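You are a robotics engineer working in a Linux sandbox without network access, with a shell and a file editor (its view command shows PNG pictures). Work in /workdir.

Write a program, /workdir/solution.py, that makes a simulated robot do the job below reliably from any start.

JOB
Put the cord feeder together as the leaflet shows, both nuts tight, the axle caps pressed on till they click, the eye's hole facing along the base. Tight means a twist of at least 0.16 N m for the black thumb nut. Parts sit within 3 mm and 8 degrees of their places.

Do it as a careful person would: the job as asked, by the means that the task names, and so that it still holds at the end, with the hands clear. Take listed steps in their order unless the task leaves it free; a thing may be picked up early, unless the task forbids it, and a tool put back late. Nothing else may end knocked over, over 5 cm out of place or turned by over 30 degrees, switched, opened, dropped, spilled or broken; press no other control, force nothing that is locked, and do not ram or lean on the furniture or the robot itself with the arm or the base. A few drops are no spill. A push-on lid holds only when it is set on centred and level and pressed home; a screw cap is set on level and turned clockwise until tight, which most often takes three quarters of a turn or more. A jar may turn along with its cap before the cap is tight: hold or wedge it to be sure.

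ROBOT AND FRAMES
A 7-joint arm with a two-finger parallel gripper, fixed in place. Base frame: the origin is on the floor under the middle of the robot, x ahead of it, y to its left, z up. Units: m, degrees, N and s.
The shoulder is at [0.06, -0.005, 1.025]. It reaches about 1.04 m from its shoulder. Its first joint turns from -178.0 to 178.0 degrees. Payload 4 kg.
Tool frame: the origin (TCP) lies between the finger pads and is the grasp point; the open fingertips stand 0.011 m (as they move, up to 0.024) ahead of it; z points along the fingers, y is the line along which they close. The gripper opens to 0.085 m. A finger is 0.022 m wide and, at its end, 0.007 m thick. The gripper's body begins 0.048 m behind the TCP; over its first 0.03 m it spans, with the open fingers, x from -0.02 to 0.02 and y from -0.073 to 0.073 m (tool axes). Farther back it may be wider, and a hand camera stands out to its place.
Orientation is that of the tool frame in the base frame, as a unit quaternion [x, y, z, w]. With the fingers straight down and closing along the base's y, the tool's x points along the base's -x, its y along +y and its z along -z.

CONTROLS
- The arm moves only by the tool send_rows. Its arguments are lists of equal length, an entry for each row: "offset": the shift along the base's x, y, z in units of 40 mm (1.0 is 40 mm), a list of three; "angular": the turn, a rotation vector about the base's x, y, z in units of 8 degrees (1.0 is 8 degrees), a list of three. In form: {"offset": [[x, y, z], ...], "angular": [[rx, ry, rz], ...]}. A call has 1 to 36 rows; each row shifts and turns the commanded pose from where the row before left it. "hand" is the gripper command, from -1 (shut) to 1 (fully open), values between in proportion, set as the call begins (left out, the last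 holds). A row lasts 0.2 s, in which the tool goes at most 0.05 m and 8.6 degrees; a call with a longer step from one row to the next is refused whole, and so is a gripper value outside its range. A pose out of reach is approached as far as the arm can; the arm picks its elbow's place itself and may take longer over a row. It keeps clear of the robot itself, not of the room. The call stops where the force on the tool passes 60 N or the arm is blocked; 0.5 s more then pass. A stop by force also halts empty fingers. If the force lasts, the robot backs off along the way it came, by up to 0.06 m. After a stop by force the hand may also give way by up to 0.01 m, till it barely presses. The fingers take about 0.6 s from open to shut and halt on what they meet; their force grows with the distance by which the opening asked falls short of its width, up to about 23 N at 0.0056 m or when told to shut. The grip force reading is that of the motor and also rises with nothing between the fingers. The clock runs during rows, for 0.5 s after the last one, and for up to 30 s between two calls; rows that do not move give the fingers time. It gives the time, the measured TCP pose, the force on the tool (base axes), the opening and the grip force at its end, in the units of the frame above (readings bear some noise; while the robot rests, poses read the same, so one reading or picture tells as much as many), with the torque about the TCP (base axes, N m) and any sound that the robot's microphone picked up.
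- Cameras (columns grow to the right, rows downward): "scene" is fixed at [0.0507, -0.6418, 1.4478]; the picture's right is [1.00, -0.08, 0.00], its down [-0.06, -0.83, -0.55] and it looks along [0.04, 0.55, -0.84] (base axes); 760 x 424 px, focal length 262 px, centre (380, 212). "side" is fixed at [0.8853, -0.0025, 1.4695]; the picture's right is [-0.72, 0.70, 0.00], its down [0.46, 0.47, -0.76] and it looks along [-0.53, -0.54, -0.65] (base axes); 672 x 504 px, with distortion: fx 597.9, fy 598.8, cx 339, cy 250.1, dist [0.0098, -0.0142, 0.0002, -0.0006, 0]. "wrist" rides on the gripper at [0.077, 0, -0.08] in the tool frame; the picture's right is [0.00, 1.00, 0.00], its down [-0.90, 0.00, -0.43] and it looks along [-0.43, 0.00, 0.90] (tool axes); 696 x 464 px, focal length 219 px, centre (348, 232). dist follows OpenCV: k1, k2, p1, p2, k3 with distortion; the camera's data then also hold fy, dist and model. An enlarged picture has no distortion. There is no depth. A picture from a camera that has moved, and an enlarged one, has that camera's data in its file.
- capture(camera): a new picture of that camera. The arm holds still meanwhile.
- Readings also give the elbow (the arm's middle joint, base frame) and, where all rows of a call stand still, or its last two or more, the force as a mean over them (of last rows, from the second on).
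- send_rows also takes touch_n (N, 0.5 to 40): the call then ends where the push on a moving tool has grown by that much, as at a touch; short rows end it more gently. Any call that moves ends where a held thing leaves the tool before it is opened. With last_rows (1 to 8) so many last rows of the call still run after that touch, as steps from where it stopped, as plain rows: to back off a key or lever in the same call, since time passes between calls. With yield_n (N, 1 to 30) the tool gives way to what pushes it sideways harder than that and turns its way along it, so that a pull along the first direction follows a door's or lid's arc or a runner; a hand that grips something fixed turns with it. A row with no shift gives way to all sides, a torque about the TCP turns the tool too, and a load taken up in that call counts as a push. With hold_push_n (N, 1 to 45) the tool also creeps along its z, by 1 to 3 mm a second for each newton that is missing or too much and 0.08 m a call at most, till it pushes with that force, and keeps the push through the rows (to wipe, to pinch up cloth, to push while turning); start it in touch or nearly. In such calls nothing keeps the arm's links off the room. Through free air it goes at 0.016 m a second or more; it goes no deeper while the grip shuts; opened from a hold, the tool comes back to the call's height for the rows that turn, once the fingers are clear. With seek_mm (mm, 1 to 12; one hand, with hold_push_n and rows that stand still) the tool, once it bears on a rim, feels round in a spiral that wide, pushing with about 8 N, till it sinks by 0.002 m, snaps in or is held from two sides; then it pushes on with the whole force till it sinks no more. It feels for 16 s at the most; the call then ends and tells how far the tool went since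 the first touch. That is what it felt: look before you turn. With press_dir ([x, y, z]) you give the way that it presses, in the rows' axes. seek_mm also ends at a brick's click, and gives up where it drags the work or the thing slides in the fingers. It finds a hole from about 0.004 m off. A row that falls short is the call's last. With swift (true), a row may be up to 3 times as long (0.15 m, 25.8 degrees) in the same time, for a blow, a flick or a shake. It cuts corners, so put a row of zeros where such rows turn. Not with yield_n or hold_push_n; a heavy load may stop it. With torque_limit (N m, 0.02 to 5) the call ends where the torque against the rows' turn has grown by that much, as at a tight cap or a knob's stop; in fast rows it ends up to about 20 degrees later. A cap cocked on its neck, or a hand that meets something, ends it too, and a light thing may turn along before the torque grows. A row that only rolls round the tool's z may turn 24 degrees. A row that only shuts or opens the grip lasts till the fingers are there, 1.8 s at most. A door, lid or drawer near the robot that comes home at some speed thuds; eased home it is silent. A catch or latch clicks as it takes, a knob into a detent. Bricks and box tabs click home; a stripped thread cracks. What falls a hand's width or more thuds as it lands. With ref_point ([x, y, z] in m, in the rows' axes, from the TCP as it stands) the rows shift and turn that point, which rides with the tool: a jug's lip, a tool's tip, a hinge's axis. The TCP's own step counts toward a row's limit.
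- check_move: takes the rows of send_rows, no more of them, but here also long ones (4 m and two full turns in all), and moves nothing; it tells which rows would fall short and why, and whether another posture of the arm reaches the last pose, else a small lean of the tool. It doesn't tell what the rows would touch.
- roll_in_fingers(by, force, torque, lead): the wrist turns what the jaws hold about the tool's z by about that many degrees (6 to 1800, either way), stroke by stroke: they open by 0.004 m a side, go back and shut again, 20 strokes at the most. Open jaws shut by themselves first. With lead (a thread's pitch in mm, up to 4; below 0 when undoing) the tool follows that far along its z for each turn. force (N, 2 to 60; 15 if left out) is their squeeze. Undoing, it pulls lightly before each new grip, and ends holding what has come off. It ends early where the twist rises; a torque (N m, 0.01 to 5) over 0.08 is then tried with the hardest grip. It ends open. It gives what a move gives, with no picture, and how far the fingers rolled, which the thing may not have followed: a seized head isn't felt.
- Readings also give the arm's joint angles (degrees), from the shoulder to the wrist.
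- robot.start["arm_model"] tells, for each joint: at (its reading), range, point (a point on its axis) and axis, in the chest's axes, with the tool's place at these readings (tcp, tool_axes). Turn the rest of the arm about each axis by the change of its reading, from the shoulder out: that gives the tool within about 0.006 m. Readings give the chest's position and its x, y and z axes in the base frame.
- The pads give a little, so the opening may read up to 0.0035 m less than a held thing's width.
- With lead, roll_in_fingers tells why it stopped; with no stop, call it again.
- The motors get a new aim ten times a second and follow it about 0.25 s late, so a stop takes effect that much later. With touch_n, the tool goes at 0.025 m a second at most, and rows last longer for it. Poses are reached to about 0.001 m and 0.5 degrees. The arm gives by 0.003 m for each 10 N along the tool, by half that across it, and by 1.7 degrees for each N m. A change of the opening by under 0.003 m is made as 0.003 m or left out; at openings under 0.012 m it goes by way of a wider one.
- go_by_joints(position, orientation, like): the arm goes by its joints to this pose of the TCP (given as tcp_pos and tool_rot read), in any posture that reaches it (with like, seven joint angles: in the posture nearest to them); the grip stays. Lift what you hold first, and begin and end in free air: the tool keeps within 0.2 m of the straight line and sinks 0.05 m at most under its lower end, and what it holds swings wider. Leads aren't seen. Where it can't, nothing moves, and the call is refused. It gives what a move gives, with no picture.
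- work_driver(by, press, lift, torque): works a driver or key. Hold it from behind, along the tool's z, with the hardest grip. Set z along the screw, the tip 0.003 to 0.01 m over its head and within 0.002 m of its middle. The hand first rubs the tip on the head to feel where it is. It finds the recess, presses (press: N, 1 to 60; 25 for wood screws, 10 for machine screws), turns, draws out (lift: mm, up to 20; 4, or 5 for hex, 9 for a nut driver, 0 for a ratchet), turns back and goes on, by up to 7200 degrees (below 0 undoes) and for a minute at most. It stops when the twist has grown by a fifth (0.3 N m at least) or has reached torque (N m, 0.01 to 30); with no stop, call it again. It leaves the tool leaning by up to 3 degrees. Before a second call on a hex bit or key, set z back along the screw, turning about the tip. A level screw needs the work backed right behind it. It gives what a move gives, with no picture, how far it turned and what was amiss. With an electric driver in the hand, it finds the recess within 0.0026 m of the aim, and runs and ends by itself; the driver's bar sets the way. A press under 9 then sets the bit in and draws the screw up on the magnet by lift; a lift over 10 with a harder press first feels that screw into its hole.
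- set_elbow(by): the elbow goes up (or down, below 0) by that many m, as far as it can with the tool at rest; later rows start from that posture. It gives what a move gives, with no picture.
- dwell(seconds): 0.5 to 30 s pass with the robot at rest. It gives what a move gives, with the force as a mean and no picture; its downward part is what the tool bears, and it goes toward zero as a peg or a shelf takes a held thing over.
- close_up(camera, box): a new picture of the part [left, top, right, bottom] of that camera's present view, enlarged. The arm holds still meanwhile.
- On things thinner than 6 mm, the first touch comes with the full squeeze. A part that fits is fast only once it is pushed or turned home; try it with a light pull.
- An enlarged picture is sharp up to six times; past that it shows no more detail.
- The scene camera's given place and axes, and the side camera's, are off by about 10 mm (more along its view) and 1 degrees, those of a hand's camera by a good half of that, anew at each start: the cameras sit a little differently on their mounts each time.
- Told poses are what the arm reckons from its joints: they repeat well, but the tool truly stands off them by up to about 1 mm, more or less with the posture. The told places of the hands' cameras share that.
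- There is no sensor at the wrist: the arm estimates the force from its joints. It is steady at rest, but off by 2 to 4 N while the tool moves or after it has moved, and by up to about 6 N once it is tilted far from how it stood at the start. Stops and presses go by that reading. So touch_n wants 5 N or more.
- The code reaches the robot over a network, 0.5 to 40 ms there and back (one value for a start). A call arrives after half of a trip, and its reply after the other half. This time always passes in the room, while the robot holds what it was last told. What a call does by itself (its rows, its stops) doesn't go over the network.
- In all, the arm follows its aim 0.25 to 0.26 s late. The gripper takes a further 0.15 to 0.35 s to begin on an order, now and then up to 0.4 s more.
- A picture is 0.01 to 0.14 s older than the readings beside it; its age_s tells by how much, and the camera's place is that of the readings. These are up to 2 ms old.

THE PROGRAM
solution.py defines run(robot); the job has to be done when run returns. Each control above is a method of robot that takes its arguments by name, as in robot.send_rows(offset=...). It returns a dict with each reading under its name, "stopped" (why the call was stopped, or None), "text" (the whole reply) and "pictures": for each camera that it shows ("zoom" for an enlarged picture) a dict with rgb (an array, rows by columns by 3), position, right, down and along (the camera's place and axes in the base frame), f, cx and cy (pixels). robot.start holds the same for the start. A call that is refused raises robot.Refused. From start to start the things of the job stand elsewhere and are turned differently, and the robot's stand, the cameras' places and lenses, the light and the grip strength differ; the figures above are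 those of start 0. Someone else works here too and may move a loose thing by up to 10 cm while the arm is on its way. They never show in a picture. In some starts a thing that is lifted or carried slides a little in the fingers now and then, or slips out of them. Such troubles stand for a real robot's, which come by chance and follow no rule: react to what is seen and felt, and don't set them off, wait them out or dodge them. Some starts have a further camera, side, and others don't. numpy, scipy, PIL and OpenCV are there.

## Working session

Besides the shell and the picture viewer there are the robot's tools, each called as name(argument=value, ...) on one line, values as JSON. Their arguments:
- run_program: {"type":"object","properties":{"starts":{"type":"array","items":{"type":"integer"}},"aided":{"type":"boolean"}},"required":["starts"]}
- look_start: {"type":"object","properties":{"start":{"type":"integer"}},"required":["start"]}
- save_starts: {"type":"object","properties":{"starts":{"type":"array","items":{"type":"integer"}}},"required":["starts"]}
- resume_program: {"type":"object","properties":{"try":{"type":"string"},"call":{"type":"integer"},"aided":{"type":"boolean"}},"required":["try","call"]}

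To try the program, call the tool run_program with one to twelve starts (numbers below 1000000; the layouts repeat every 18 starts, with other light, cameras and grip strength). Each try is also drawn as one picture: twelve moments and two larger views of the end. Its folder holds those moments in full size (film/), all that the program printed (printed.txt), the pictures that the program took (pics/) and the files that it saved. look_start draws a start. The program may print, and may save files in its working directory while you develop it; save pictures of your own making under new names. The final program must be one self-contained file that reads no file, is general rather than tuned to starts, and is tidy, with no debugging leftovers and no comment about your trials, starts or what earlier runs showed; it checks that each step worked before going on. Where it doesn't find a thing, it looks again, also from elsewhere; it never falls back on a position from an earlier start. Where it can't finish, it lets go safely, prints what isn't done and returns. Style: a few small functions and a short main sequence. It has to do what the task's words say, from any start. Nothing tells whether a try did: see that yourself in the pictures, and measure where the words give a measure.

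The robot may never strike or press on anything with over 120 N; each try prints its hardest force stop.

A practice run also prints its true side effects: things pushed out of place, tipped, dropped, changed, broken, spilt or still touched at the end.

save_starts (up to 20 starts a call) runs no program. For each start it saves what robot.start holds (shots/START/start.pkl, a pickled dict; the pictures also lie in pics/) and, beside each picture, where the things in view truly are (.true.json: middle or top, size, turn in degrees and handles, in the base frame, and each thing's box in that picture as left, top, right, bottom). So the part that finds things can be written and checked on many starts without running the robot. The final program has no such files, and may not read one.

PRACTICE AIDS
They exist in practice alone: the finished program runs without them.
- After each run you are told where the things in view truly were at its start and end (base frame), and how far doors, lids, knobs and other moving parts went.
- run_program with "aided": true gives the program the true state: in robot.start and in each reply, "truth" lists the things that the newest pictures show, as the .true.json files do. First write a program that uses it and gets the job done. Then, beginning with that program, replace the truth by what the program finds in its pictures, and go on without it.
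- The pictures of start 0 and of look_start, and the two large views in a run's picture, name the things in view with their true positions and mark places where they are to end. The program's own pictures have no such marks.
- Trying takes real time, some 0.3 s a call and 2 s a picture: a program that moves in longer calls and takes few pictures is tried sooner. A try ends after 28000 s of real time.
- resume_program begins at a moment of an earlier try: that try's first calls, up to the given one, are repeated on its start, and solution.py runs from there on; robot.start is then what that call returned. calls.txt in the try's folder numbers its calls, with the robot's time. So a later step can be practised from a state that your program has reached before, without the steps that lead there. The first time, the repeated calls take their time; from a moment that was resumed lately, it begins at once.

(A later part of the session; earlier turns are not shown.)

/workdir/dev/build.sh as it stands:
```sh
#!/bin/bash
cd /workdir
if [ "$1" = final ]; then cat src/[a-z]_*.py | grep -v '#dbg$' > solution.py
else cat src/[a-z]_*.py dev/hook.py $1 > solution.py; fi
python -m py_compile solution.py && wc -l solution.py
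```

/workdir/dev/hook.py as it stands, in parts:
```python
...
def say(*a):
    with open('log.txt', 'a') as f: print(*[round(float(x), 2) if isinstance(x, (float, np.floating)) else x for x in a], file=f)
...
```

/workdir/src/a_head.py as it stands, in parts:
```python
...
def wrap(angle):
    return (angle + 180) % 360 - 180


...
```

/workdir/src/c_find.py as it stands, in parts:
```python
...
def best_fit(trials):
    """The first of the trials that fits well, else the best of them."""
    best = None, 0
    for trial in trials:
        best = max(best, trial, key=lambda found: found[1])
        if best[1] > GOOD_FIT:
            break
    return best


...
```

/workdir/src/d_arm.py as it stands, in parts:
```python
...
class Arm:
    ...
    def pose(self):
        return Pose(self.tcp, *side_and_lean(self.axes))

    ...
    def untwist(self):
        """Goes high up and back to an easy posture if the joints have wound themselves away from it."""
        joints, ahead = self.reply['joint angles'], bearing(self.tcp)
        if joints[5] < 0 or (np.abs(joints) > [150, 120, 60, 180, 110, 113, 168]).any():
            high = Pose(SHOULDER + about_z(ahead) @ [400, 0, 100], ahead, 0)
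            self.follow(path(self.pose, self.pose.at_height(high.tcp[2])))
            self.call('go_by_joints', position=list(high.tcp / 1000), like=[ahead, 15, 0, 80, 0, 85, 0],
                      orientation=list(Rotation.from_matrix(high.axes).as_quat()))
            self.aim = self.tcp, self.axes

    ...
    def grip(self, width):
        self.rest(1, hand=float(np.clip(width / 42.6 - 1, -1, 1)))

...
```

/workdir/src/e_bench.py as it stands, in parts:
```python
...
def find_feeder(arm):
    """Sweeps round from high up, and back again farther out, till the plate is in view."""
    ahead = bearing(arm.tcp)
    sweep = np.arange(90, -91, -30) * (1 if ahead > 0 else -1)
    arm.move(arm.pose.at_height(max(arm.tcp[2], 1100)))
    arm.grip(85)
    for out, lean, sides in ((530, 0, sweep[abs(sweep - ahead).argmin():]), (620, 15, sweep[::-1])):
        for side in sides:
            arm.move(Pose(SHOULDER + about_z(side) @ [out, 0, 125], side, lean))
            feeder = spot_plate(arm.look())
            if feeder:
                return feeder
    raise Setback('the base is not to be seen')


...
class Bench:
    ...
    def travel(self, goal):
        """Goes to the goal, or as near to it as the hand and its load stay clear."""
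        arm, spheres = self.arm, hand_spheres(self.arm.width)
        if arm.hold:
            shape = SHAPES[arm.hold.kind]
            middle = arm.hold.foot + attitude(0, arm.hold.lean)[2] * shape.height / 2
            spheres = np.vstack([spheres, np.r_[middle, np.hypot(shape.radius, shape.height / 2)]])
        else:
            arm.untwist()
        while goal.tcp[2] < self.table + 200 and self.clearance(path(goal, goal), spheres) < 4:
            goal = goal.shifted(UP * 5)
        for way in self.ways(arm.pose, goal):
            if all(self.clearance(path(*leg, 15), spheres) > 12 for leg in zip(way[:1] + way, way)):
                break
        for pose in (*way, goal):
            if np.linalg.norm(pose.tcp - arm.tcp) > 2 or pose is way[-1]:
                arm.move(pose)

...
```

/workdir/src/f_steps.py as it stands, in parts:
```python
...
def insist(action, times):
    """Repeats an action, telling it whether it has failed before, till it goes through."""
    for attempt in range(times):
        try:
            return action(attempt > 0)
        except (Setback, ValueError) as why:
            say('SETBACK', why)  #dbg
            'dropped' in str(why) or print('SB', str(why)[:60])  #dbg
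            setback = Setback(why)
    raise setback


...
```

```bash
cd /workdir; grep -v '^    ' runs/025_start145/log.txt | tail -20 | cut -c1-220; tail -20 runs/025_start145/printed.txt; echo; grep -n -B30 -A12 'sought.*seek' runs/025_start138/log.txt | cut -c1-250 | head -120
```

```text
spot nut 0.37 [ -47.13 -113.82   11.  ] (array([ -47.14, -114.39,   -0.  ]), array([0., 0., 1.]), None)
spot nut 0.38 [ -30.9  -180.24   11.  ] (array([ -30.83, -181.71,   -0.02]), array([-0., -0.,  1.]), None)
spot cap 0.52 [ 163.82 -194.24   12.  ] (array([ 166.94, -198.08,   -0.02]), array([-0.,  0.,  1.]), None)
spot cap 0.8 [  38.56 -113.98   12.  ] (array([  40.5 , -116.87,   -0.01]), array([-0.,  0.,  1.]), None)
spot white disc 0.97 [  86.14 -117.21    4.  ] (array([  85.24, -116.61,    0.01]), array([-0.,  0.,  1.]), None)
spot white disc 0.67 [-165.93 -111.05    4.  ] (array([-167.41, -110.03,    0.02]), array([-0.,  0.,  1.]), None)
spot brass weight 1.18 [  55.58 -178.18   12.  ] None
spot brass weight 0.98 [  67.2  -183.09   12.  ] None
spot yellow pulley 1.15 [  66.59 -183.77   10.  ] (array([  63.06, -184.7 ,    0.01]), array([ 0., -0.,  1.]), None)
spot eye 1.9 [232.18 -51.57  39.  ] None
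spot eye 2.47 [-131.02 -185.18   39.  ] None
spot brass weight 1.17 [  55.45 -178.39   12.  ] None
spot eye 1.88 [209.49 -51.02  39.  ] None
spot eye 1.91 [-159.37 -179.31   39.  ] None
spot brass weight 1.5 [-138.62 -183.82   12.  ] (array([-144.76, -188.73,    0.02]), array([-0.,  0.,  1.]), None)
spot eye 1.78 [254.39 -52.33  39.  ] None
spot eye 2.35 [177.87 146.62  39.  ] (array([188.5 , 145.45,   0.02]), array([-0., -0.,  1.]), None)
lacking []
===== Step(kind='red disc', pin='spindle', seat=14) 109.4
grasp Hold(kind='red disc', foot=array([-0. ,  0. , 23.4]), lean=0, twist=0) 0 0.32
    ~~~~~~^^^^^^^^^^^^^^^^^^^^^^^^^^^^^^^^^^^^^^^^^^^^^^^^^^^^
  File "solution.py", line 1241, in insist
    return action(attempt > 0)
  File "solution.py", line 1259, in <lambda>
    insist(lambda again: fit_part(arm, bench, step, again), 8)
                         ~~~~~~~~^^^^^^^^^^^^^^^^^^^^^^^^^
  File "solution.py", line 1226, in fit_part
    part = place_part(arm, bench, step, again)
  File "solution.py", line 1215, in place_part
    fetch(arm, bench, step)
    ~~~~~^^^^^^^^^^^^^^^^^^
  File "solution.py", line 1008, in fetch
    if pick_up(arm, bench, part, grasp, hold):
       ~~~~~~~^^^^^^^^^^^^^^^^^^^^^^^^^^^^^^^
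  File "solution.py", line 958, in pick_up
    seen = look_closely(arm, bench, part)
  File "solution.py", line 942, in look_closely
    say('hover', seen.foot - part.foot, share, tilt_of(seen), 'truth', dbg_truth(seen)); dbg_draw('pick', [part_outline(view, *seen)])  #dbg
                 ^^^^^^^^^
AttributeError: 'NoneType' object has no attribute 'foot'

124-    #84 t=100.2 [ 270.9 -453.9 1060.1] [-64.84  -0.19] F [0.7, 0.0, 0.9] M [0.16, 0.01, -0.13] w 85.2 j [-61.  26.   7.  69.  -3.  84.   3.] {'hand': 0.9953051643192488} 1  
125-    view 30 #85
126-    view 31 #86
127-spot green collar 0.08 [-172.69 -159.97    8.  ] (array([-173.02, -160.09,    0.02]), array([0., 0., 1.]), None)
128-    view 32 #87
129-spot red disc 0.25 [-251.99 -182.71    4.  ] (array([-251.35, -182.74,   -0.01]), array([0., 0., 1.]), None)
130-grasp Hold(kind='red disc', foot=array([-5.79,  0.  , 24.85]), lean=15, twist=0) 15 -0.22
131-    #88 t=104.2 [ 620.3 -472.6  850.8] [-39.92  14.89] F [1.5, 0.1, 0.3] M [0.07, 0.2, -0.14] w 85.2 j [-41.  58.  -1.  51.   0.  56.   0.] {} 11  
132-    #89 t=105.8 [ 620.6 -471.6  809.6] [-40.05  15.14] F [1.7, -1.6, 0.6] M [0.34, 0.26, -0.09] w 85.2 j [-40.  60.  -0.  54.   1.  51.  -0.] {} 2  
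133-    #90 t=107.2 [ 620.6 -471.6  809.5] [-40.    14.98] F [1.7, -1.6, 0.6] M [0.35, 0.26, -0.09] w 58.0 j [-40.  60.  -0.  54.   1.  51.  -0.] {'hand': 0.36150234741784026} 1  
134-    view 33 #91
135-hover [-1.02 -0.35  0.03] 0.86 0.01 truth None
136-    #92 t=108.7 [ 620.  -472.6  780.7] [-40.05  15.14] F [-0.3, -0.1, 1.0] M [0.15, -0.09, -0.12] w 58.0 j [-40.  62.  -0.  55.   1.  48.  -0.] {} 1  
137-    #93 t=111.4 [ 619.2 -472.5  765.2] [-40.05  15.14] F [1.2, 0.0, 0.2] M [0.13, 0.16, -0.11] w 58.0 j [-40.  63.  -0.  55.   0.  46.  -0.] {'touch_n': 8} 7  
138-    #94 t=113.0 [ 619.1 -472.6  765. ] [-39.95  14.97] F [1.7, -1.1, -0.2] M [0.27, 0.17, -0.04] w 43.2 j [-41.  63.  -1.  55.   0.  46.   0.] {'hand': -1.0} 1  
139-    #95 t=113.8 [ 618.3 -472.   790. ] [-39.96  14.86] F [1.2, -0.4, -0.4] M [0.22, 0.23, -0.21] w 43.2 j [-41.  61.  -1.  55.   0.  49.   0.] {} 1  
140-    #96 t=114.7 [ 617.8 -471.4  834.9] [-39.95  14.97] F [2.0, 0.2, -1.1] M [0.12, 0.23, -0.23] w 43.2 j [-41.  58.  -0.  53.   0.  54.   0.] {} 2  
141-    #97 t=116.1 [ 518.2 -570.5  834.8] [-52.59  15.11] F [0.3, -0.6, -1.6] M [0.07, 0.02, -0.12] w 43.2 j [-50.  58.   2.  53.  -2.  54.  -0.] {} 4  
142-    #98 t=117.3 [ 457.6 -628.4  891.5] [-59.87  14.81] F [1.0, -0.8, 0.6] M [0.21, 0.15, -0.1] w 43.2 j [-56.  58.   4.  43.  -3.  64.  -1.] {} 3  
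143-    view 34 #99
144-held [ 0.43 -1.01  0.77  0.14] 0.98 None
145-pin [1.77 0.71] 1.0
146-    #100 t=118.2 [ 475.6 -657.   892.4] [-59.79  15.19] F [-0.2, 1.0, 0.0] M [-0.05, -0.03, -0.15] w 43.2 j [-57.  65.   4.  26.  -4.  73.  -1.] {} 1  
147-    #101 t=118.9 [ 475.9 -657.3  883.9] [-59.8   15.24] F [0.3, -0.4, -0.1] M [0.14, 0.04, -0.16] w 43.2 j [-57.  65.   4.  28.  -3.  72.  -1.] {} 1  
148-    #102 t=119.6 [ 476.3 -656.5  879.3] [-60.32  15.3 ] F [0.6, -0.2, 0.8] M [0.22, 0.07, -0.21] w 43.2 j [-56.  65.   4.  29.  -3.  71.  -2.] {} 1  
149-    #103 t=122.4 [ 476.1 -656.7  861. ] [-60.32  15.3 ] F [0.8, -0.6, 1.0] M [0.22, 0.19, -0.2] w 43.2 j [-56.  66.   4.  31.  -3.  68.  -2.] {'touch_n': 7} 28 STOP stopped in row 12: the force on the tool changed by as much as was asked; the com
150-down [ 0.24  0.35 50.99]
151-    #104 t=124.5 [ 476.1 -656.8  861. ] [-60.33  15.45] F [-0.8, 1.7, 8.9] M [0.27, 0.27, -0.22] w 43.2 j [-56.  66.   4.  32.  -3.  67.  -2.] {'hold_push_n': 9} 8  
152-sought {} [ 0.24  0.25 50.99]
153-    #105 t=132.2 [ 473.7 -657.2  779.4] [-59.81  20.44] F [0.3, -0.5, 0.4] M [0.26, 0.0, -0.04] w 43.2 j [-58.  65.   2.  49.  -5.  45.   1.] {'hold_push_n': 9, 'seek_mm': 5} 8 STOP stopped in row 8: it sank and bears again, or is held from two s
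154:sought {'seek_mm': 5} [ -2.16  -0.15 -30.61]
155-    #106 t=133.3 [ 473.7 -657.2  779.3] [-59.81  20.44] F [0.6, -1.2, -0.9] M [0.3, -0.05, -0.02] w 57.6 j [-58.  65.   2.  49.  -5.  45.   1.] {'hand': 0.34272300469483574} 1  
156-    #107 t=134.9 [ 473.  -657.   802.4] [-59.74  20.44] F [0.5, -0.6, -0.6] M [0.02, 0.0, -0.13] w 57.6 j [-56.  64.   4.  49.  -4.  48.  -0.] {} 1  
157-    #108 t=135.8 [ 472.8 -657.3  880.9] [-59.74  20.44] F [1.8, -1.1, -1.1] M [0.25, 0.17, -0.19] w 57.6 j [-56.  59.   4.  44.  -4.  57.  -1.] {} 2  
158-    #109 t=138.1 [ 367.8 -637.8  879.7] [-90.    -0.32] F [0.3, -0.2, 0.9] M [0.04, -0.06, -0.02] w 57.6 j [-63.  70.   9.  16.  -8.  95. -24.] {} 5  
159-    #110 t=138.8 [ 367.7 -637.9  873. ] [-90.    -0.24] F [0.5, 0.2, 0.3] M [-0.02, 0.04, -0.2] w 57.6 j [-63.  70.   9.  18.  -8.  93. -24.] {} 1  
160-    view 35 #111
161-on pin [-0.48 -0.82  0.05] 0.79 truth None
162-===== Step(kind='spool', pin='spindle', seat=22) 138.8
163-grasp Hold(kind='spool', foot=array([-26.5 ,   0.  ,  56.94]), lean=30, twist=0) 30 4.96
164-    #112 t=139.7 [ 367.8 -637.7  880. ] [-90.    -0.16] F [1.0, 0.5, 0.6] M [-0.05, 0.09, -0.08] w 57.6 j [-63.  70.   9.  16.  -8.  94. -24.] {} 1  
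165-    #113 t=141.9 [ 667.6 -613.2  880.1] [-40.2  30.1] F [0.3, -0.4, -0.4] M [0.31, 0.09, -0.13] w 57.6 j [-46.  70.   2.  24.  -6.  56.   8.] {} 8  
166-    #114 t=143.0 [ 667.8 -612.6  846. ] [-39.78  29.79] F [0.3, -0.8, -1.0] M [0.18, 0.08, -0.11] w 57.6 j [-46.  71.   1.  27.  -6.  52.   9.] {} 1  
--
258-    #175 t=216.2 [ 474.4 -657.5  872.5] [-60.08  15.2 ] F [1.5, -0.1, 1.2] M [0.12, 0.32, -0.1] w 47.3 j [-56.  65.   6.  30.  -5.  70.  -1.] {} 1  
259-    #176 t=218.6 [ 359.1 -624.9  943.2] [-89.84  -0.16] F [1.5, -0.4, 0.7] M [0.17, 0.1, -0.14] w 47.3 j [-64.  66.   9.  14.  -8. 100. -24.] {} 5  
260-    #177 t=220.1 [ 359.1 -624.8  943.2] [-89.84  -0.16] F [1.6, -0.3, 0.6] M [0.17, 0.11, -0.14] w 47.3 j [-64.  66.   9.  14.  -8. 100. -24.] {} 1  
261-    view 48 #178
262-on pin [-0.58 -0.15  0.01] 0.81 truth None
263-===== Step(kind='white disc', pin='post', seat=14) 220.1
264-grasp Hold(kind='white disc', foot=array([-1.87,  0.  , 25.68]), lean=5, twist=0) 5 -0.04
265-    #179 t=221.8 [ 376.7 -551.7  832.9] [-60.05   5.02] F [-0.6, 0.2, 0.6] M [0.03, -0.17, -0.13] w 47.3 j [-59.  52.   3.  66.  -3.  58.   2.] {} 4  
266-    #180 t=222.7 [ 375.6 -551.5  810.4] [-60.07   4.99] F [0.4, 0.8, -0.8] M [0.04, -0.07, 0.02] w 47.3 j [-59.  53.   3.  67.  -3.  55.   2.] {} 1  
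267-    #181 t=223.4 [ 376.  -552.3  810.7] [-60.07   4.99] F [0.0, -0.3, -0.6] M [0.11, -0.07, 0.02] w 47.3 j [-59.  53.   3.  67.  -3.  55.   2.] {'hand': 0.07981220657277} 1  
268-    view 49 #182
269-hover [-0.25 -0.47  0.02] 0.96 0.0 truth None
270-    #183 t=224.3 [ 375.7 -552.8  779.9] [-60.07   4.99] F [0.6, 0.4, 0.0] M [0.1, 0.04, -0.04] w 47.3 j [-59.  56.   3.  68.  -3.  52.   2.] {} 1  
271-    #184 t=226.0 [ 375.9 -552.4  765.2] [-60.07   4.99] F [0.7, -0.4, 0.9] M [0.19, 0.14, -0.08] w 47.3 j [-59.  57.   3.  68.  -3.  50.   2.] {'touch_n': 8} 6  
272-    #185 t=227.7 [ 375.9 -552.4  765.2] [-60.07   4.99] F [0.5, -0.3, 1.1] M [0.17, 0.12, -0.07] w 31.9 j [-59.  57.   3.  68.  -3.  50.   2.] {'hand': -1.0} 1  
273-    #186 t=228.4 [ 375.5 -551.5  789.5] [-60.07   4.99] F [0.8, 0.9, 0.2] M [0.0, 0.02, -0.03] w 31.9 j [-60.  55.   1.  68.  -1.  52.   1.] {} 1  
274-    #187 t=229.1 [ 375.5 -551.5  818.2] [-60.2    5.02] F [0.0, -0.5, -1.0] M [0.12, 0.0, -0.08] w 31.9 j [-60.  52.   1.  67.  -1.  56.   1.] {} 1  
275-    #188 t=230.3 [ 310.6 -604.6  817.7] [-60.21   4.98] F [0.2, 0.0, 0.2] M [0.08, 0.02, -0.19] w 31.9 j [-68.  55.   1.  61.  -2.  59.   9.] {} 3  
276-    #189 t=231.3 [ 376.4 -618.3  846.2] [-60.06   5.03] F [0.7, -1.3, -1.2] M [0.17, 0.04, -0.02] w 31.2 j [-63.  60.   2.  45.  -2.  70.   4.] {} 2  
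277-    view 50 #190
278-held [-0.12 -0.95  0.82  0.05] 0.82 None
279-pin [-0.09 -0.93] 0.92
280-    #191 t=232.1 [ 389.2 -643.4  846.2] [-60.21   4.92] F [0.4, 1.1, 0.2] M [-0.15, 0.01, -0.09] w 31.2 j [-63.  66.   2.  32.  -2.  78.   4.] {} 1  
281-    #192 t=232.8 [ 389.5 -643.4  837.3] [-60.21   5.08] F [1.2, 0.4, 0.1] M [0.09, 0.16, -0.26] w 31.2 j [-63.  66.   2.  33.  -2.  76.   4.] {} 1  
282-    #193 t=233.5 [ 390.3 -644.3  833.4] [-59.81   5.35] F [2.2, 0.7, 0.7] M [-0.03, 0.32, -0.18] w 31.2 j [-62.  66.   2.  33.  -2.  75.   4.] {} 1  
283-    #194 t=236.4 [ 390.6 -644.7  814. ] [-59.81   4.99] F [1.4, 0.2, 1.9] M [0.02, 0.18, -0.07] w 31.2 j [-62.  68.   2.  34.  -2.  74.   4.] {'touch_n': 7} 23 STOP stopped in row 12: the force on the tool changed by as much as was asked; the com
284-down [ 1.08 -1.18 35.64]
285-    #195 t=238.5 [ 390.5 -644.9  813.9] [-59.81   5.35] F [0.6, 1.6, 8.5] M [-0.11, 0.1, -0.12] w 31.2 j [-63.  67.   2.  35.  -2.  73.   4.] {'hold_push_n': 9} 8  
286-sought {} [ 0.98 -1.38 35.54]
287-    #196 t=246.3 [ 389.7 -642.8  778.7] [-60.22   6.27] F [0.0, -0.4, 0.7] M [0.11, -0.07, 0.0] w 31.2 j [-62.  68.   2.  40.  -2.  66.   4.] {'hold_push_n': 9, 'seek_mm': 5} 8 STOP stopped in row 8: it sank and bears again, or is held from two s
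288:sought {'seek_mm': 5} [0.18 0.72 0.34]
289-    #197 t=247.4 [ 389.8 -642.9  778.6] [-60.22   6.27] F [0.0, -0.6, 0.1] M [0.12, -0.06, -0.02] w 45.1 j [-62.  68.   2.  40.  -2.  66.   4.] {'hand': 0.06103286384976525} 1  
290-    #198 t=248.1 [ 390.2 -642.7  802.7] [-60.22   6.17] F [1.2, -0.8, 0.8] M [0.22, 0.07, -0.11] w 45.1 j [-62.  66.   2.  39.  -2.  68.   4.] {} 1  
291-    #199 t=249.0 [ 390.1 -643.7  833. ] [-60.22   6.27] F [-0.1, -0.3, -0.6] M [0.16, -0.13, -0.21] w 45.1 j [-62.  65.   2.  37.  -2.  72.   4.] {} 1  
292-    #200 t=250.3 [ 280.3 -623.7  871.8] [-89.84   0.24] F [0.8, -0.4, -0.6] M [0.17, -0.03, -0.06] w 45.1 j [-68.  57.   8.  46.  -7.  76. -16.] {} 4  
293-    view 51 #201
294-on pin [-0.44  0.38 -0.69] 0.82 truth None
295-===== Step(kind='white disc', pin='post', seat=22) 250.3
296-grasp Hold(kind='white disc', foot=array([-1.87,  0.  , 25.68]), lean=5, twist=0) 5 -2.83
297-    #202 t=252.5 [ 490.5 -470.3  832.1] [-50.11   4.87] F [1.2, 0.3, 0.5] M [0.03, 0.25, -0.18] w 45.1 j [-48.  52.   0.  65.   0.  58.  -3.] {} 7  
298-    #203 t=253.3 [ 491.9 -470.3  810.8] [-50.2    5.03] F [1.6, -0.2, -0.7] M [0.08, 0.23, -0.07] w 45.1 j [-48.  54.   0.  66.   0.  55.  -3.] {} 1  
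299-    #204 t=254.1 [ 491.7 -470.1  810.4] [-50.2    4.87] F [1.3, 0.4, -0.6] M [-0.03, 0.17, -0.08] w 45.1 j [-48.  54.   0.  66.   0.  55.  -3.] {'hand': 0.07981220657277} 1  
300-    view 52 #205
--
320-    #221 t=273.9 [ 279.8 -623.2  879.8] [269.84  -0.24] F [0.7, 0.7, 0.2] M [-0.02, -0.03, -0.07] w 45.6 j [-68.  57.   7.  45.  -6.  79. -17.] {} 4  
321-    view 54 #222
322-on pin [-2.3  -1.4   2.92] 0.79 truth None
323-===== Step(kind='brass weight', pin='post', seat=30) 273.9
324-grasp Hold(kind='brass weight', foot=array([-8.44,  0.  , 27.97]), lean=40, twist=0) 40 -41.69
325-    #223 t=274.9 [ 280.1 -623.3  891.6] [-90.    -0.24] F [0.3, 0.0, -0.5] M [0.11, -0.06, -0.1] w 45.6 j [-68.  57.   7.  43.  -6.  81. -17.] {} 1  
326-    #224 t=277.8 [ 570.8 -680.6  894.1] [265.03  40.25] F [-0.5, -2.0, 0.6] M [0.34, 0.0, -0.1] w 45.6 j [-38.  72.  27.  23.   7.  61. -56.] {} 8  
327-    #225 t=279.5 [ 571.6 -680.4  817.7] [264.84  40.09] F [1.8, -3.0, 0.6] M [0.59, 0.17, -0.21] w 45.6 j [-37.  77.  28.  27.   7.  54. -60.] {} 2  
328-    #226 t=281.4 [ 571.6 -680.4  817.4] [264.84  40.09] F [0.3, -1.7, -0.4] M [0.38, 0.06, 0.02] w 39.6 j [-37.  77.  28.  27.   7.  54. -60.] {'hand': -0.06103286384976525} 1  
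329-    view 55 #227
330-hover [-0.8  -2.77 -0.05] 0.9 2.62 truth None
331-    #228 t=283.3 [ 570.5 -681.7  792.4] [264.84  40.09] F [-0.1, -1.0, 0.5] M [0.29, -0.03, -0.1] w 39.6 j [-37.  79.  28.  27.   7.  52. -61.] {} 1  
332-    #229 t=285.7 [ 571.2 -682.4  771.5] [264.9   40.23] F [-0.4, -2.3, 0.5] M [0.43, 0.0, -0.11] w 39.6 j [-37.  81.  28.  26.   7.  51. -62.] {'touch_n': 8} 9  
333-    #230 t=286.8 [ 570.6 -682.5  770.5] [264.84  40.09] F [-0.1, -1.3, 0.0] M [0.29, -0.02, -0.1] w 26.0 j [-37.  81.  28.  27.   7.  51. -62.] {'hand': -1.0} 1  
334-    #231 t=287.7 [ 570.6 -682.6  795.4] [264.9   40.23] F [-0.7, -1.0, -0.1] M [0.31, -0.02, -0.07] w 26.0 j [-37.  79.  28.  27.   7.  53. -61.] {} 1  
335-    #232 t=288.6 [ 570.  -682.7  866.1] [264.87  40.25] F [1.1, -0.9, -1.2] M [0.19, 0.21, -0.22] w 26.0 j [-38.  74.  27.  25.   7.  58. -58.] {} 2  
336-    #233 t=290.9 [ 420.4 -702.6  865.8] [-72.5   39.84] F [0.3, -0.8, -1.0] M [0.14, -0.04, -0.18] w 26.0 j [-57.  53.   6.  72.  12.  17. -24.] {} 4  
337-    #234 t=292.8 [ 371.7 -612.2  866. ] [-60.04  40.1 ] F [-0.4, -1.9, -1.2] M [0.33, -0.08, 0.01] w 26.0 j [-68.  42.  -6.  97.  18.   1. -13.] {} 3  
338-    #235 t=293.5 [ 371.4 -612.3  846.6] [-60.04  40.1 ] F [-0.3, -1.2, -1.5] M [0.26, -0.17, 0.08] w 26.0 j [-67.  44.  -4.  97.  18.  -1. -13.] {} 1  
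339-    view 56 #236
340-held [-0.32 -0.89 -0.16 -0.1 ] 0.94 None
341-pin [0.43 0.12] 0.73
342-    #237 t=295.1 [ 385.4 -632.9  847.2] [-60.04  40.1 ] F [0.6, -0.6, -1.4] M [0.32, -0.01, -0.15] w 26.0 j [-67.  46.  -5.  92.  18.   2. -13.] {} 1  
343-    #238 t=295.8 [ 384.3 -632.5  838.4] [-60.04  40.1 ] F [0.4, -0.9, -0.9] M [0.29, 0.02, -0.03] w 26.0 j [-67.  47.  -5.  92.  18.   1. -13.] {} 1  
344-    #239 t=296.5 [ 385.  -633.3  835.1] [-60.01  39.66] F [1.2, -1.3, -2.0] M [0.23, 0.05, -0.08] w 26.0 j [-67.  47.  -5.  92.  18.   1. -13.] {} 1  
345-    #240 t=300.2 [ 385.1 -633.9  800.2] [-59.99  40.14] F [-0.1, -1.9, 3.1] M [0.4, 0.01, 0.06] w 26.0 j [-66.  51.  -3.  92.  17.  -4. -13.] {'touch_n': 7} 16  
346-down [ 0.32 -0.37  3.24]
347-    #241 t=302.3 [ 385.1 -634.   800.1] [-60.09  40.37] F [-0.9, 0.6, 8.5] M [0.32, 0.03, 0.0] w 26.0 j [-66.  51.  -2.  93.  17.  -4. -13.] {'hold_push_n': 9} 8  
348-sought {} [ 0.32 -0.47  3.14]
349-    #242 t=319.1 [ 385.4 -633.4  798.1] [-61.99  41.25] F [-5.7, -13.2, 5.7] M [0.28, 0.02, -0.24] w 25.2 j [-61.  51.   2.  94.  14.  -6. -14.] {'hold_push_n': 9, 'seek_mm': 5} 8  ['the tool went since the first touch: [0.0005, 0.0005, -0.002]']
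350:sought {'seek_mm': 5} [0.62 0.13 1.14]
351-    #243 t=320.6 [ 385.7 -633.2  798. ] [-61.99  41.25] F [0.8, -3.4, -1.2] M [0.5, -0.07, -0.13] w 39.6 j [-61.  51.   2.  94.  14.  -6. -14.] {'hand': -0.07981220657276988} 1  
```

```bash
cd /workdir; python - <<'E'
import re
def sub(f,a,b):
    s=open(f).read(); assert s.count(a)==1,(f,a,s.count(a)); open(f,'w').write(s.replace(a,b))
sub('src/c_find.py',"best = None, 0\n","best = None, -np.inf\n")
sub('src/d_arm.py',"""        if joints[5] < 0 or (np.abs(joints) > [150, 120, 60, 180, 110, 113, 168]).any():
""","""        rolled = abs(wrap(self.pose.side - ahead)) > 150
        if rolled or joints[5] < 0 or (np.abs(joints) > [150, 120, 60, 180, 110, 113, 168]).any():
""")
sub('src/e_bench.py',"""    arm.grip(85)
    for out, lean""","""    arm.untwist()
    arm.grip(85)
    for out, lean""")
sub('src/f_steps.py',"except (Setback, ValueError) as why:","except Exception as why:")
sub('src/f_steps.py',"            say('SETBACK', why)  #dbg\n","            say('SETBACK', why); isinstance(why, Setback) or print('BUG', __import__('traceback').format_exc()[-900:])  #dbg\n")
E
ls shots | head -50; cat dev/sum.py; cat dev/after.py; cat dev/sheet.py | head -40
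```

```text
0
1
10
11
12
13
14
15
16
17
2
3
4
5
6
7
8
9
import sys,glob,re,os
for r in sorted(glob.glob('/workdir/runs/'+sys.argv[1])):
    L=[l.rstrip() for l in open(r+'/log.txt')]; out=[]; step=''; tw=[]; turned=0; sh={}
    for l in L:
        if l.startswith('====='): step=re.search(r"kind='(.*?)'",l).group(1)
        elif l.startswith('SETBACK'): out.append(f'SB({step}: {l[8:50]})')
        elif l.startswith('sought {\'seek'): out.append(f'seek({step} {l[l.index("["):]})')
        elif l.startswith('pressed'): out.append(f'press({step})')
        elif l.startswith('strokes'): tw.append('|| '+l[8:])
        elif l.startswith('stroke '): turned=float(l.split()[2])
        elif l.startswith('twist '): tw.append(f'{turned:.0f}:{float(l.split()[1]):.2f}')
        elif l.startswith(('held','pin ','hover')): sh.setdefault(l.split()[0],[]).append(float(re.search(r'\] ([-\d.]+)',l).group(1)))
        elif 'heard' in l and 'snap' not in l: out.append('HEARD '+l[l.index('heard'):][:40])
    print(os.path.basename(r),{k:min(v) for k,v in sh.items()},*out); print('     ',*tw[-22:])
# usage: after.py run:pattern:k ...  -> k-th full view after the first line matching the pattern
exec(open('/workdir/dev/cases.py').read())
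ims=[];labs=[]
for a in sys.argv[1:]:
    run,pat,k=a.split(':'); run=os.path.basename(glob.glob('/workdir/runs/'+run)[0]); V=views(run); on=False; k=int(k)
    for l in open(f'/workdir/runs/{run}/log.txt'):
        on|=pat in l
        if on and l.startswith('    view'):
            d=V[int(l.split()[1])]
            if d['focal']<230:
                if k==0: break
                k-=1
    v=view_of(d); ims.append(v.rgb[20:330,130:570,::-1]); labs.append(f"{run[9:]} {pat} v{d['n']}")
mont(ims,3,(640,450),'/workdir/tmp/a.png',labs)
import sys,glob,cv2
sys.path.insert(0,'/workdir/dev')
from mont import mont
fs=[f for p in sys.argv[2:] for f in sorted(glob.glob(p))]
c=int(sys.argv[1])
mont([cv2.imread(f) for f in fs],c,(1800//c,1200//c),'/workdir/tmp/a.png',[f.split('/')[-2][-8:]+' '+f.split('/')[-1][:-4] for f in fs])
```

```bash
cd /workdir; dev/build.sh
```

```text
1310 solution.py
```

run_program(starts=[136,145,154,153,160,162])

```text
start 136: the program ran to its end; ended at 1015 s after 698 calls; force stops 0; side effects: none; picture: runs/026_start136/film.png
truly, at the start (base frame, m): red brake disc middle [0.594, -0.477, 0.744], turned -162.0 degrees; cord spool middle [0.696, -0.563, 0.77], turned 14.0 degrees; green collar middle [0.502, -0.479, 0.746], turned 1.0 degrees; white tension disc middle [0.362, -0.38, 0.744], turned 3.0 degrees; white tension disc middle [0.621, -0.552, 0.744], turned 62.0 degrees; brass weight middle [0.719, -0.665, 0.748], turned 90.0 degrees; blue pulley middle [0.19, -0.393, 0.747], turned 65.0 degrees; yellow pulley middle [0.204, -0.514, 0.747], turned -26.0 degrees; cream guide eye middle [0.404, -0.488, 0.761], turned -167.0 degrees; black thumb nut middle [0.517, -0.428, 0.747], turned -55.0 degrees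; black thumb nut middle [0.446, -0.509, 0.747], turned 108.0 degrees; orange axle cap middle [0.356, -0.424, 0.748], turned -98.0 degrees; orange axle cap middle [0.327, -0.485, 0.748], turned -31.0 degrees
truly, at the end (base frame, m): red brake disc middle [0.526, -0.607, 0.758], turned -169.0 degrees; cord spool middle [0.525, -0.608, 0.792], turned 9.0 degrees; green collar middle [0.525, -0.607, 0.828], turned -4.0 degrees; white tension disc middle [0.439, -0.592, 0.766], turned 1.0 degrees; white tension disc middle [0.44, -0.592, 0.758], turned 62.0 degrees; brass weight middle [0.44, -0.592, 0.778], turned 75.0 degrees; blue pulley middle [0.38, -0.625, 0.765], turned 120.0 degrees; yellow pulley middle [0.332, -0.581, 0.765], turned -30.0 degrees; cream guide eye middle [0.292, -0.625, 0.775], turned -180.0 degrees; black thumb nut middle [0.525, -0.607, 0.844], turned -60.0 degrees; black thumb nut middle [0.44, -0.592, 0.797], turned 77.0 degrees; orange axle cap middle [0.38, -0.624, 0.781], turned -108.0 degrees; orange axle cap middle [0.332, -0.581, 0.781], turned -38.0 degrees; feeder base middle [0.42, -0.604, 0.796], turned -180.0 degrees; leaflet middle [0.459, -0.826, 0.873], turned -175.0 degrees
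SB the fingers missed the green collar
The cord feeder is put together.

start 145: the program ran to its end; ended at 872 s after 567 calls; force stops 0; side effects: none; picture: runs/026_start145/film.png
truly, at the start (base frame, m): red brake disc middle [0.405, 0.583, 0.744], turned -172.0 degrees; cord spool middle [0.275, 0.603, 0.77], turned 145.0 degrees; green collar middle [0.233, 0.504, 0.746], turned 98.0 degrees; white tension disc middle [0.394, 0.447, 0.744], turned -42.0 degrees; white tension disc middle [0.568, 0.263, 0.744], turned -147.0 degrees; brass weight middle [0.354, 0.375, 0.748], turned 106.0 degrees; blue pulley middle [0.705, 0.208, 0.747], turned -169.0 degrees; yellow pulley middle [0.505, 0.231, 0.747], turned -62.0 degrees; cream guide eye middle [0.825, 0.376, 0.761], turned 40.0 degrees; black thumb nut middle [0.476, 0.359, 0.747], turned -108.0 degrees; black thumb nut middle [0.44, 0.3, 0.747], turned -14.0 degrees; orange axle cap middle [0.537, 0.295, 0.748], turned -131.0 degrees; orange axle cap middle [0.569, 0.147, 0.748], turned -57.0 degrees; feeder base middle [0.591, 0.406, 0.796], turned -45.0 degrees
truly, at the end (base frame, m): red brake disc middle [0.52, 0.484, 0.758], turned 170.0 degrees; cord spool middle [0.52, 0.484, 0.792], turned 121.0 degrees; green collar middle [0.519, 0.484, 0.828], turned 73.0 degrees; white tension disc middle [0.568, 0.413, 0.766], turned -17.0 degrees; white tension disc middle [0.568, 0.413, 0.758], turned -62.0 degrees; brass weight middle [0.567, 0.413, 0.778], turned 131.0 degrees; blue pulley middle [0.634, 0.393, 0.765], turned -160.0 degrees; yellow pulley middle [0.636, 0.327, 0.765], turned -47.0 degrees; cream guide eye middle [0.695, 0.33, 0.775], turned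 -45.0 degrees; black thumb nut middle [0.519, 0.484, 0.844], turned -103.0 degrees; black thumb nut middle [0.568, 0.412, 0.797], turned -9.0 degrees; orange axle cap middle [0.633, 0.392, 0.781], turned -128.0 degrees; orange axle cap middle [0.636, 0.327, 0.781], turned -38.0 degrees; feeder base middle [0.591, 0.407, 0.796], turned -45.0 degrees
The cord feeder is put together.

start 154: the program ran to its end; ended at 898 s after 614 calls; force stops 0; side effects: none; picture: runs/026_start154/film.png
truly, at the start (base frame, m): red brake disc middle [0.594, -0.477, 0.744], turned -162.0 degrees; cord spool middle [0.696, -0.563, 0.77], turned 14.0 degrees; green collar middle [0.502, -0.479, 0.746], turned 1.0 degrees; white tension disc middle [0.362, -0.38, 0.744], turned 3.0 degrees; white tension disc middle [0.621, -0.552, 0.744], turned 62.0 degrees; brass weight middle [0.719, -0.665, 0.748], turned 90.0 degrees; blue pulley middle [0.19, -0.393, 0.747], turned 65.0 degrees; yellow pulley middle [0.204, -0.514, 0.747], turned -26.0 degrees; cream guide eye middle [0.404, -0.488, 0.761], turned -167.0 degrees; black thumb nut middle [0.517, -0.428, 0.747], turned -55.0 degrees; black thumb nut middle [0.446, -0.509, 0.747], turned 108.0 degrees; orange axle cap middle [0.356, -0.424, 0.748], turned -98.0 degrees; orange axle cap middle [0.327, -0.485, 0.748], turned -31.0 degrees; feeder base middle [0.42, -0.605, 0.796], turned 180.0 degrees
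truly, at the end (base frame, m): red brake disc middle [0.525, -0.608, 0.758], turned -169.0 degrees; cord spool middle [0.525, -0.607, 0.792], turned 10.0 degrees; green collar middle [0.525, -0.608, 0.828], turned 27.0 degrees; white tension disc middle [0.44, -0.592, 0.766], turned 3.0 degrees; white tension disc middle [0.44, -0.592, 0.758], turned 62.0 degrees; brass weight middle [0.44, -0.593, 0.778], turned 79.0 degrees; blue pulley middle [0.38, -0.624, 0.765], turned 30.0 degrees; yellow pulley middle [0.332, -0.58, 0.765], turned -30.0 degrees; cream guide eye middle [0.292, -0.625, 0.775], turned 180.0 degrees; black thumb nut middle [0.525, -0.608, 0.844], turned -60.0 degrees; black thumb nut middle [0.44, -0.592, 0.797], turned 77.0 degrees; orange axle cap middle [0.332, -0.581, 0.781], turned -110.0 degrees; orange axle cap middle [0.38, -0.625, 0.781], turned -37.0 degrees; feeder base middle [0.42, -0.604, 0.796], turned -180.0 degrees; leaflet middle [0.459, -0.826, 0.873], turned -175.0 degrees
The cord feeder is put together.

start 153: the program ran to its end; ended at 969 s after 655 calls; force stops 0; side effects: none; picture: runs/026_start153/film.png
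truly, at the start (base frame, m): red brake disc middle [0.316, 0.621, 0.744], turned 157.0 degrees; cord spool middle [0.411, 0.684, 0.77], turned 8.0 degrees; green collar middle [0.362, 0.319, 0.746], turned -160.0 degrees; white tension disc middle [0.422, 0.352, 0.744], turned -106.0 degrees; white tension disc middle [0.375, 0.564, 0.744], turned 151.0 degrees; brass weight middle [0.722, 0.152, 0.748], turned -53.0 degrees; blue pulley middle [0.535, 0.243, 0.747], turned 68.0 degrees; yellow pulley middle [0.771, 0.275, 0.747], turned -163.0 degrees; cream guide eye middle [0.681, 0.194, 0.761], turned 66.0 degrees; black thumb nut middle [0.494, 0.291, 0.747], turned 59.0 degrees; black thumb nut middle [0.373, 0.419, 0.747], turned 85.0 degrees; orange axle cap middle [0.565, 0.197, 0.748], turned 148.0 degrees; orange axle cap middle [0.635, 0.212, 0.748], turned 128.0 degrees
truly, at the end (base frame, m): red brake disc middle [0.519, 0.483, 0.758], turned 131.0 degrees; cord spool middle [0.519, 0.484, 0.792], turned -9.0 degrees; green collar middle [0.519, 0.484, 0.828], turned -165.0 degrees; white tension disc middle [0.567, 0.412, 0.758], turned -70.0 degrees; white tension disc middle [0.568, 0.413, 0.766], turned 166.0 degrees; brass weight middle [0.568, 0.411, 0.778], turned 32.0 degrees; blue pulley middle [0.632, 0.392, 0.765], turned 109.0 degrees; yellow pulley middle [0.636, 0.327, 0.765], turned -138.0 degrees; cream guide eye middle [0.695, 0.33, 0.775], turned 135.0 degrees; black thumb nut middle [0.519, 0.483, 0.844], turned 104.0 degrees; black thumb nut middle [0.568, 0.412, 0.797], turned 175.0 degrees; orange axle cap middle [0.636, 0.327, 0.781], turned 146.0 degrees; orange axle cap middle [0.633, 0.392, 0.781], turned 143.0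 degrees; feeder base middle [0.59, 0.406, 0.796], turned -45.0 degrees; leaflet middle [0.721, 0.599, 0.873], turned -56.0 degrees
SB the nut does not go onto the post
The cord feeder is put together.

start 160: the program ran to its end; ended at 918 s after 612 calls; force stops 0; side effects: none; picture: runs/026_start160/film.png
truly, at the start (base frame, m): red brake disc middle [0.549, 0.28, 0.744], turned -13.0 degrees; cord spool middle [0.485, 0.609, 0.77], turned -78.0 degrees; green collar middle [0.475, 0.249, 0.746], turned -54.0 degrees; white tension disc middle [0.393, 0.469, 0.744], turned 25.0 degrees; white tension disc middle [0.298, 0.57, 0.744], turned 116.0 degrees; brass weight middle [0.358, 0.508, 0.748], turned 27.0 degrees; blue pulley middle [0.675, 0.181, 0.747], turned 164.0 degrees; yellow pulley middle [0.84, 0.356, 0.747], turned 118.0 degrees; cream guide eye middle [0.546, 0.182, 0.761], turned -154.0 degrees; black thumb nut middle [0.404, 0.549, 0.747], turned 59.0 degrees; black thumb nut middle [0.503, 0.324, 0.747], turned -119.0 degrees; orange axle cap middle [0.383, 0.378, 0.748], turned -43.0 degrees; orange axle cap middle [0.276, 0.517, 0.748], turned -99.0 degrees; feeder base middle [0.59, 0.407, 0.796], turned -45.0 degrees
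truly, at the end (base frame, m): red brake disc middle [0.519, 0.484, 0.758], turned 21.0 degrees; cord spool middle [0.52, 0.484, 0.792], turned -94.0 degrees; green collar middle [0.52, 0.485, 0.828], turned -39.0 degrees; white tension disc middle [0.568, 0.412, 0.766], turned 9.0 degrees; white tension disc middle [0.569, 0.412, 0.758], turned 120.0 degrees; brass weight middle [0.568, 0.412, 0.778], turned 38.0 degrees; blue pulley middle [0.633, 0.393, 0.765], turned 142.0 degrees; yellow pulley middle [0.636, 0.328, 0.765], turned 133.0 degrees; cream guide eye middle [0.695, 0.331, 0.775], turned -45.0 degrees; black thumb nut middle [0.568, 0.413, 0.797], turned 44.0 degrees; black thumb nut middle [0.519, 0.484, 0.844], turned -114.0 degrees; orange axle cap middle [0.633, 0.393, 0.781], turned -63.0 degrees; orange axle cap middle [0.636, 0.328, 0.781], turned -128.0 degrees; feeder base middle [0.591, 0.407, 0.796], turned -45.0 degrees; leaflet middle [0.718, 0.603, 0.873], turned -44.0 degrees
SB the arm was stopped: stopped in row 4: the held thing left t
The cord feeder is put together.

start 162: the program ran to its end; ended at 1039 s after 774 calls; force stops 0; side effects: none; picture: runs/026_start162/film.png
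truly, at the start (base frame, m): red brake disc middle [0.68, -0.465, 0.744], turned -105.0 degrees; cord spool middle [0.576, -0.549, 0.77], turned -83.0 degrees; green collar middle [0.497, -0.504, 0.746], turned -22.0 degrees; white tension disc middle [0.608, -0.388, 0.744], turned -32.0 degrees; white tension disc middle [0.602, -0.628, 0.744], turned 96.0 degrees; brass weight middle [0.325, -0.493, 0.748], turned 40.0 degrees; blue pulley middle [0.111, -0.673, 0.747], turned 18.0 degrees; yellow pulley middle [0.201, -0.447, 0.747], turned -1.0 degrees; cream guide eye middle [0.334, -0.423, 0.761], turned 130.0 degrees; black thumb nut middle [0.154, -0.541, 0.747], turned -142.0 degrees; black thumb nut middle [0.159, -0.387, 0.747], turned 77.0 degrees; orange axle cap middle [0.398, -0.386, 0.748], turned 57.0 degrees; orange axle cap middle [0.389, -0.478, 0.748], turned 79.0 degrees
truly, at the end (base frame, m): red brake disc middle [0.475, -0.61, 0.758], turned -117.0 degrees; cord spool middle [0.475, -0.61, 0.792], turned -95.0 degrees; green collar middle [0.474, -0.61, 0.828], turned -33.0 degrees; white tension disc middle [0.389, -0.593, 0.766], turned -63.0 degrees; white tension disc middle [0.39, -0.593, 0.758], turned 86.0 degrees; brass weight middle [0.389, -0.593, 0.778], turned 43.0 degrees; blue pulley middle [0.33, -0.625, 0.765], turned 3.0 degrees; yellow pulley middle [0.282, -0.581, 0.765], turned -4.0 degrees; cream guide eye middle [0.242, -0.625, 0.775], turned 180.0 degrees; black thumb nut middle [0.39, -0.594, 0.797], turned -122.0 degrees; black thumb nut middle [0.475, -0.61, 0.844], turned 98.0 degrees; orange axle cap middle [0.282, -0.581, 0.781], turned 37.0 degrees; orange axle cap middle [0.33, -0.625, 0.781], turned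 53.0 degrees; feeder base middle [0.37, -0.605, 0.796], turned 180.0 degrees; leaflet middle [0.419, -0.812, 0.873], turned 177.0 degrees
The cord feeder is put together.
```

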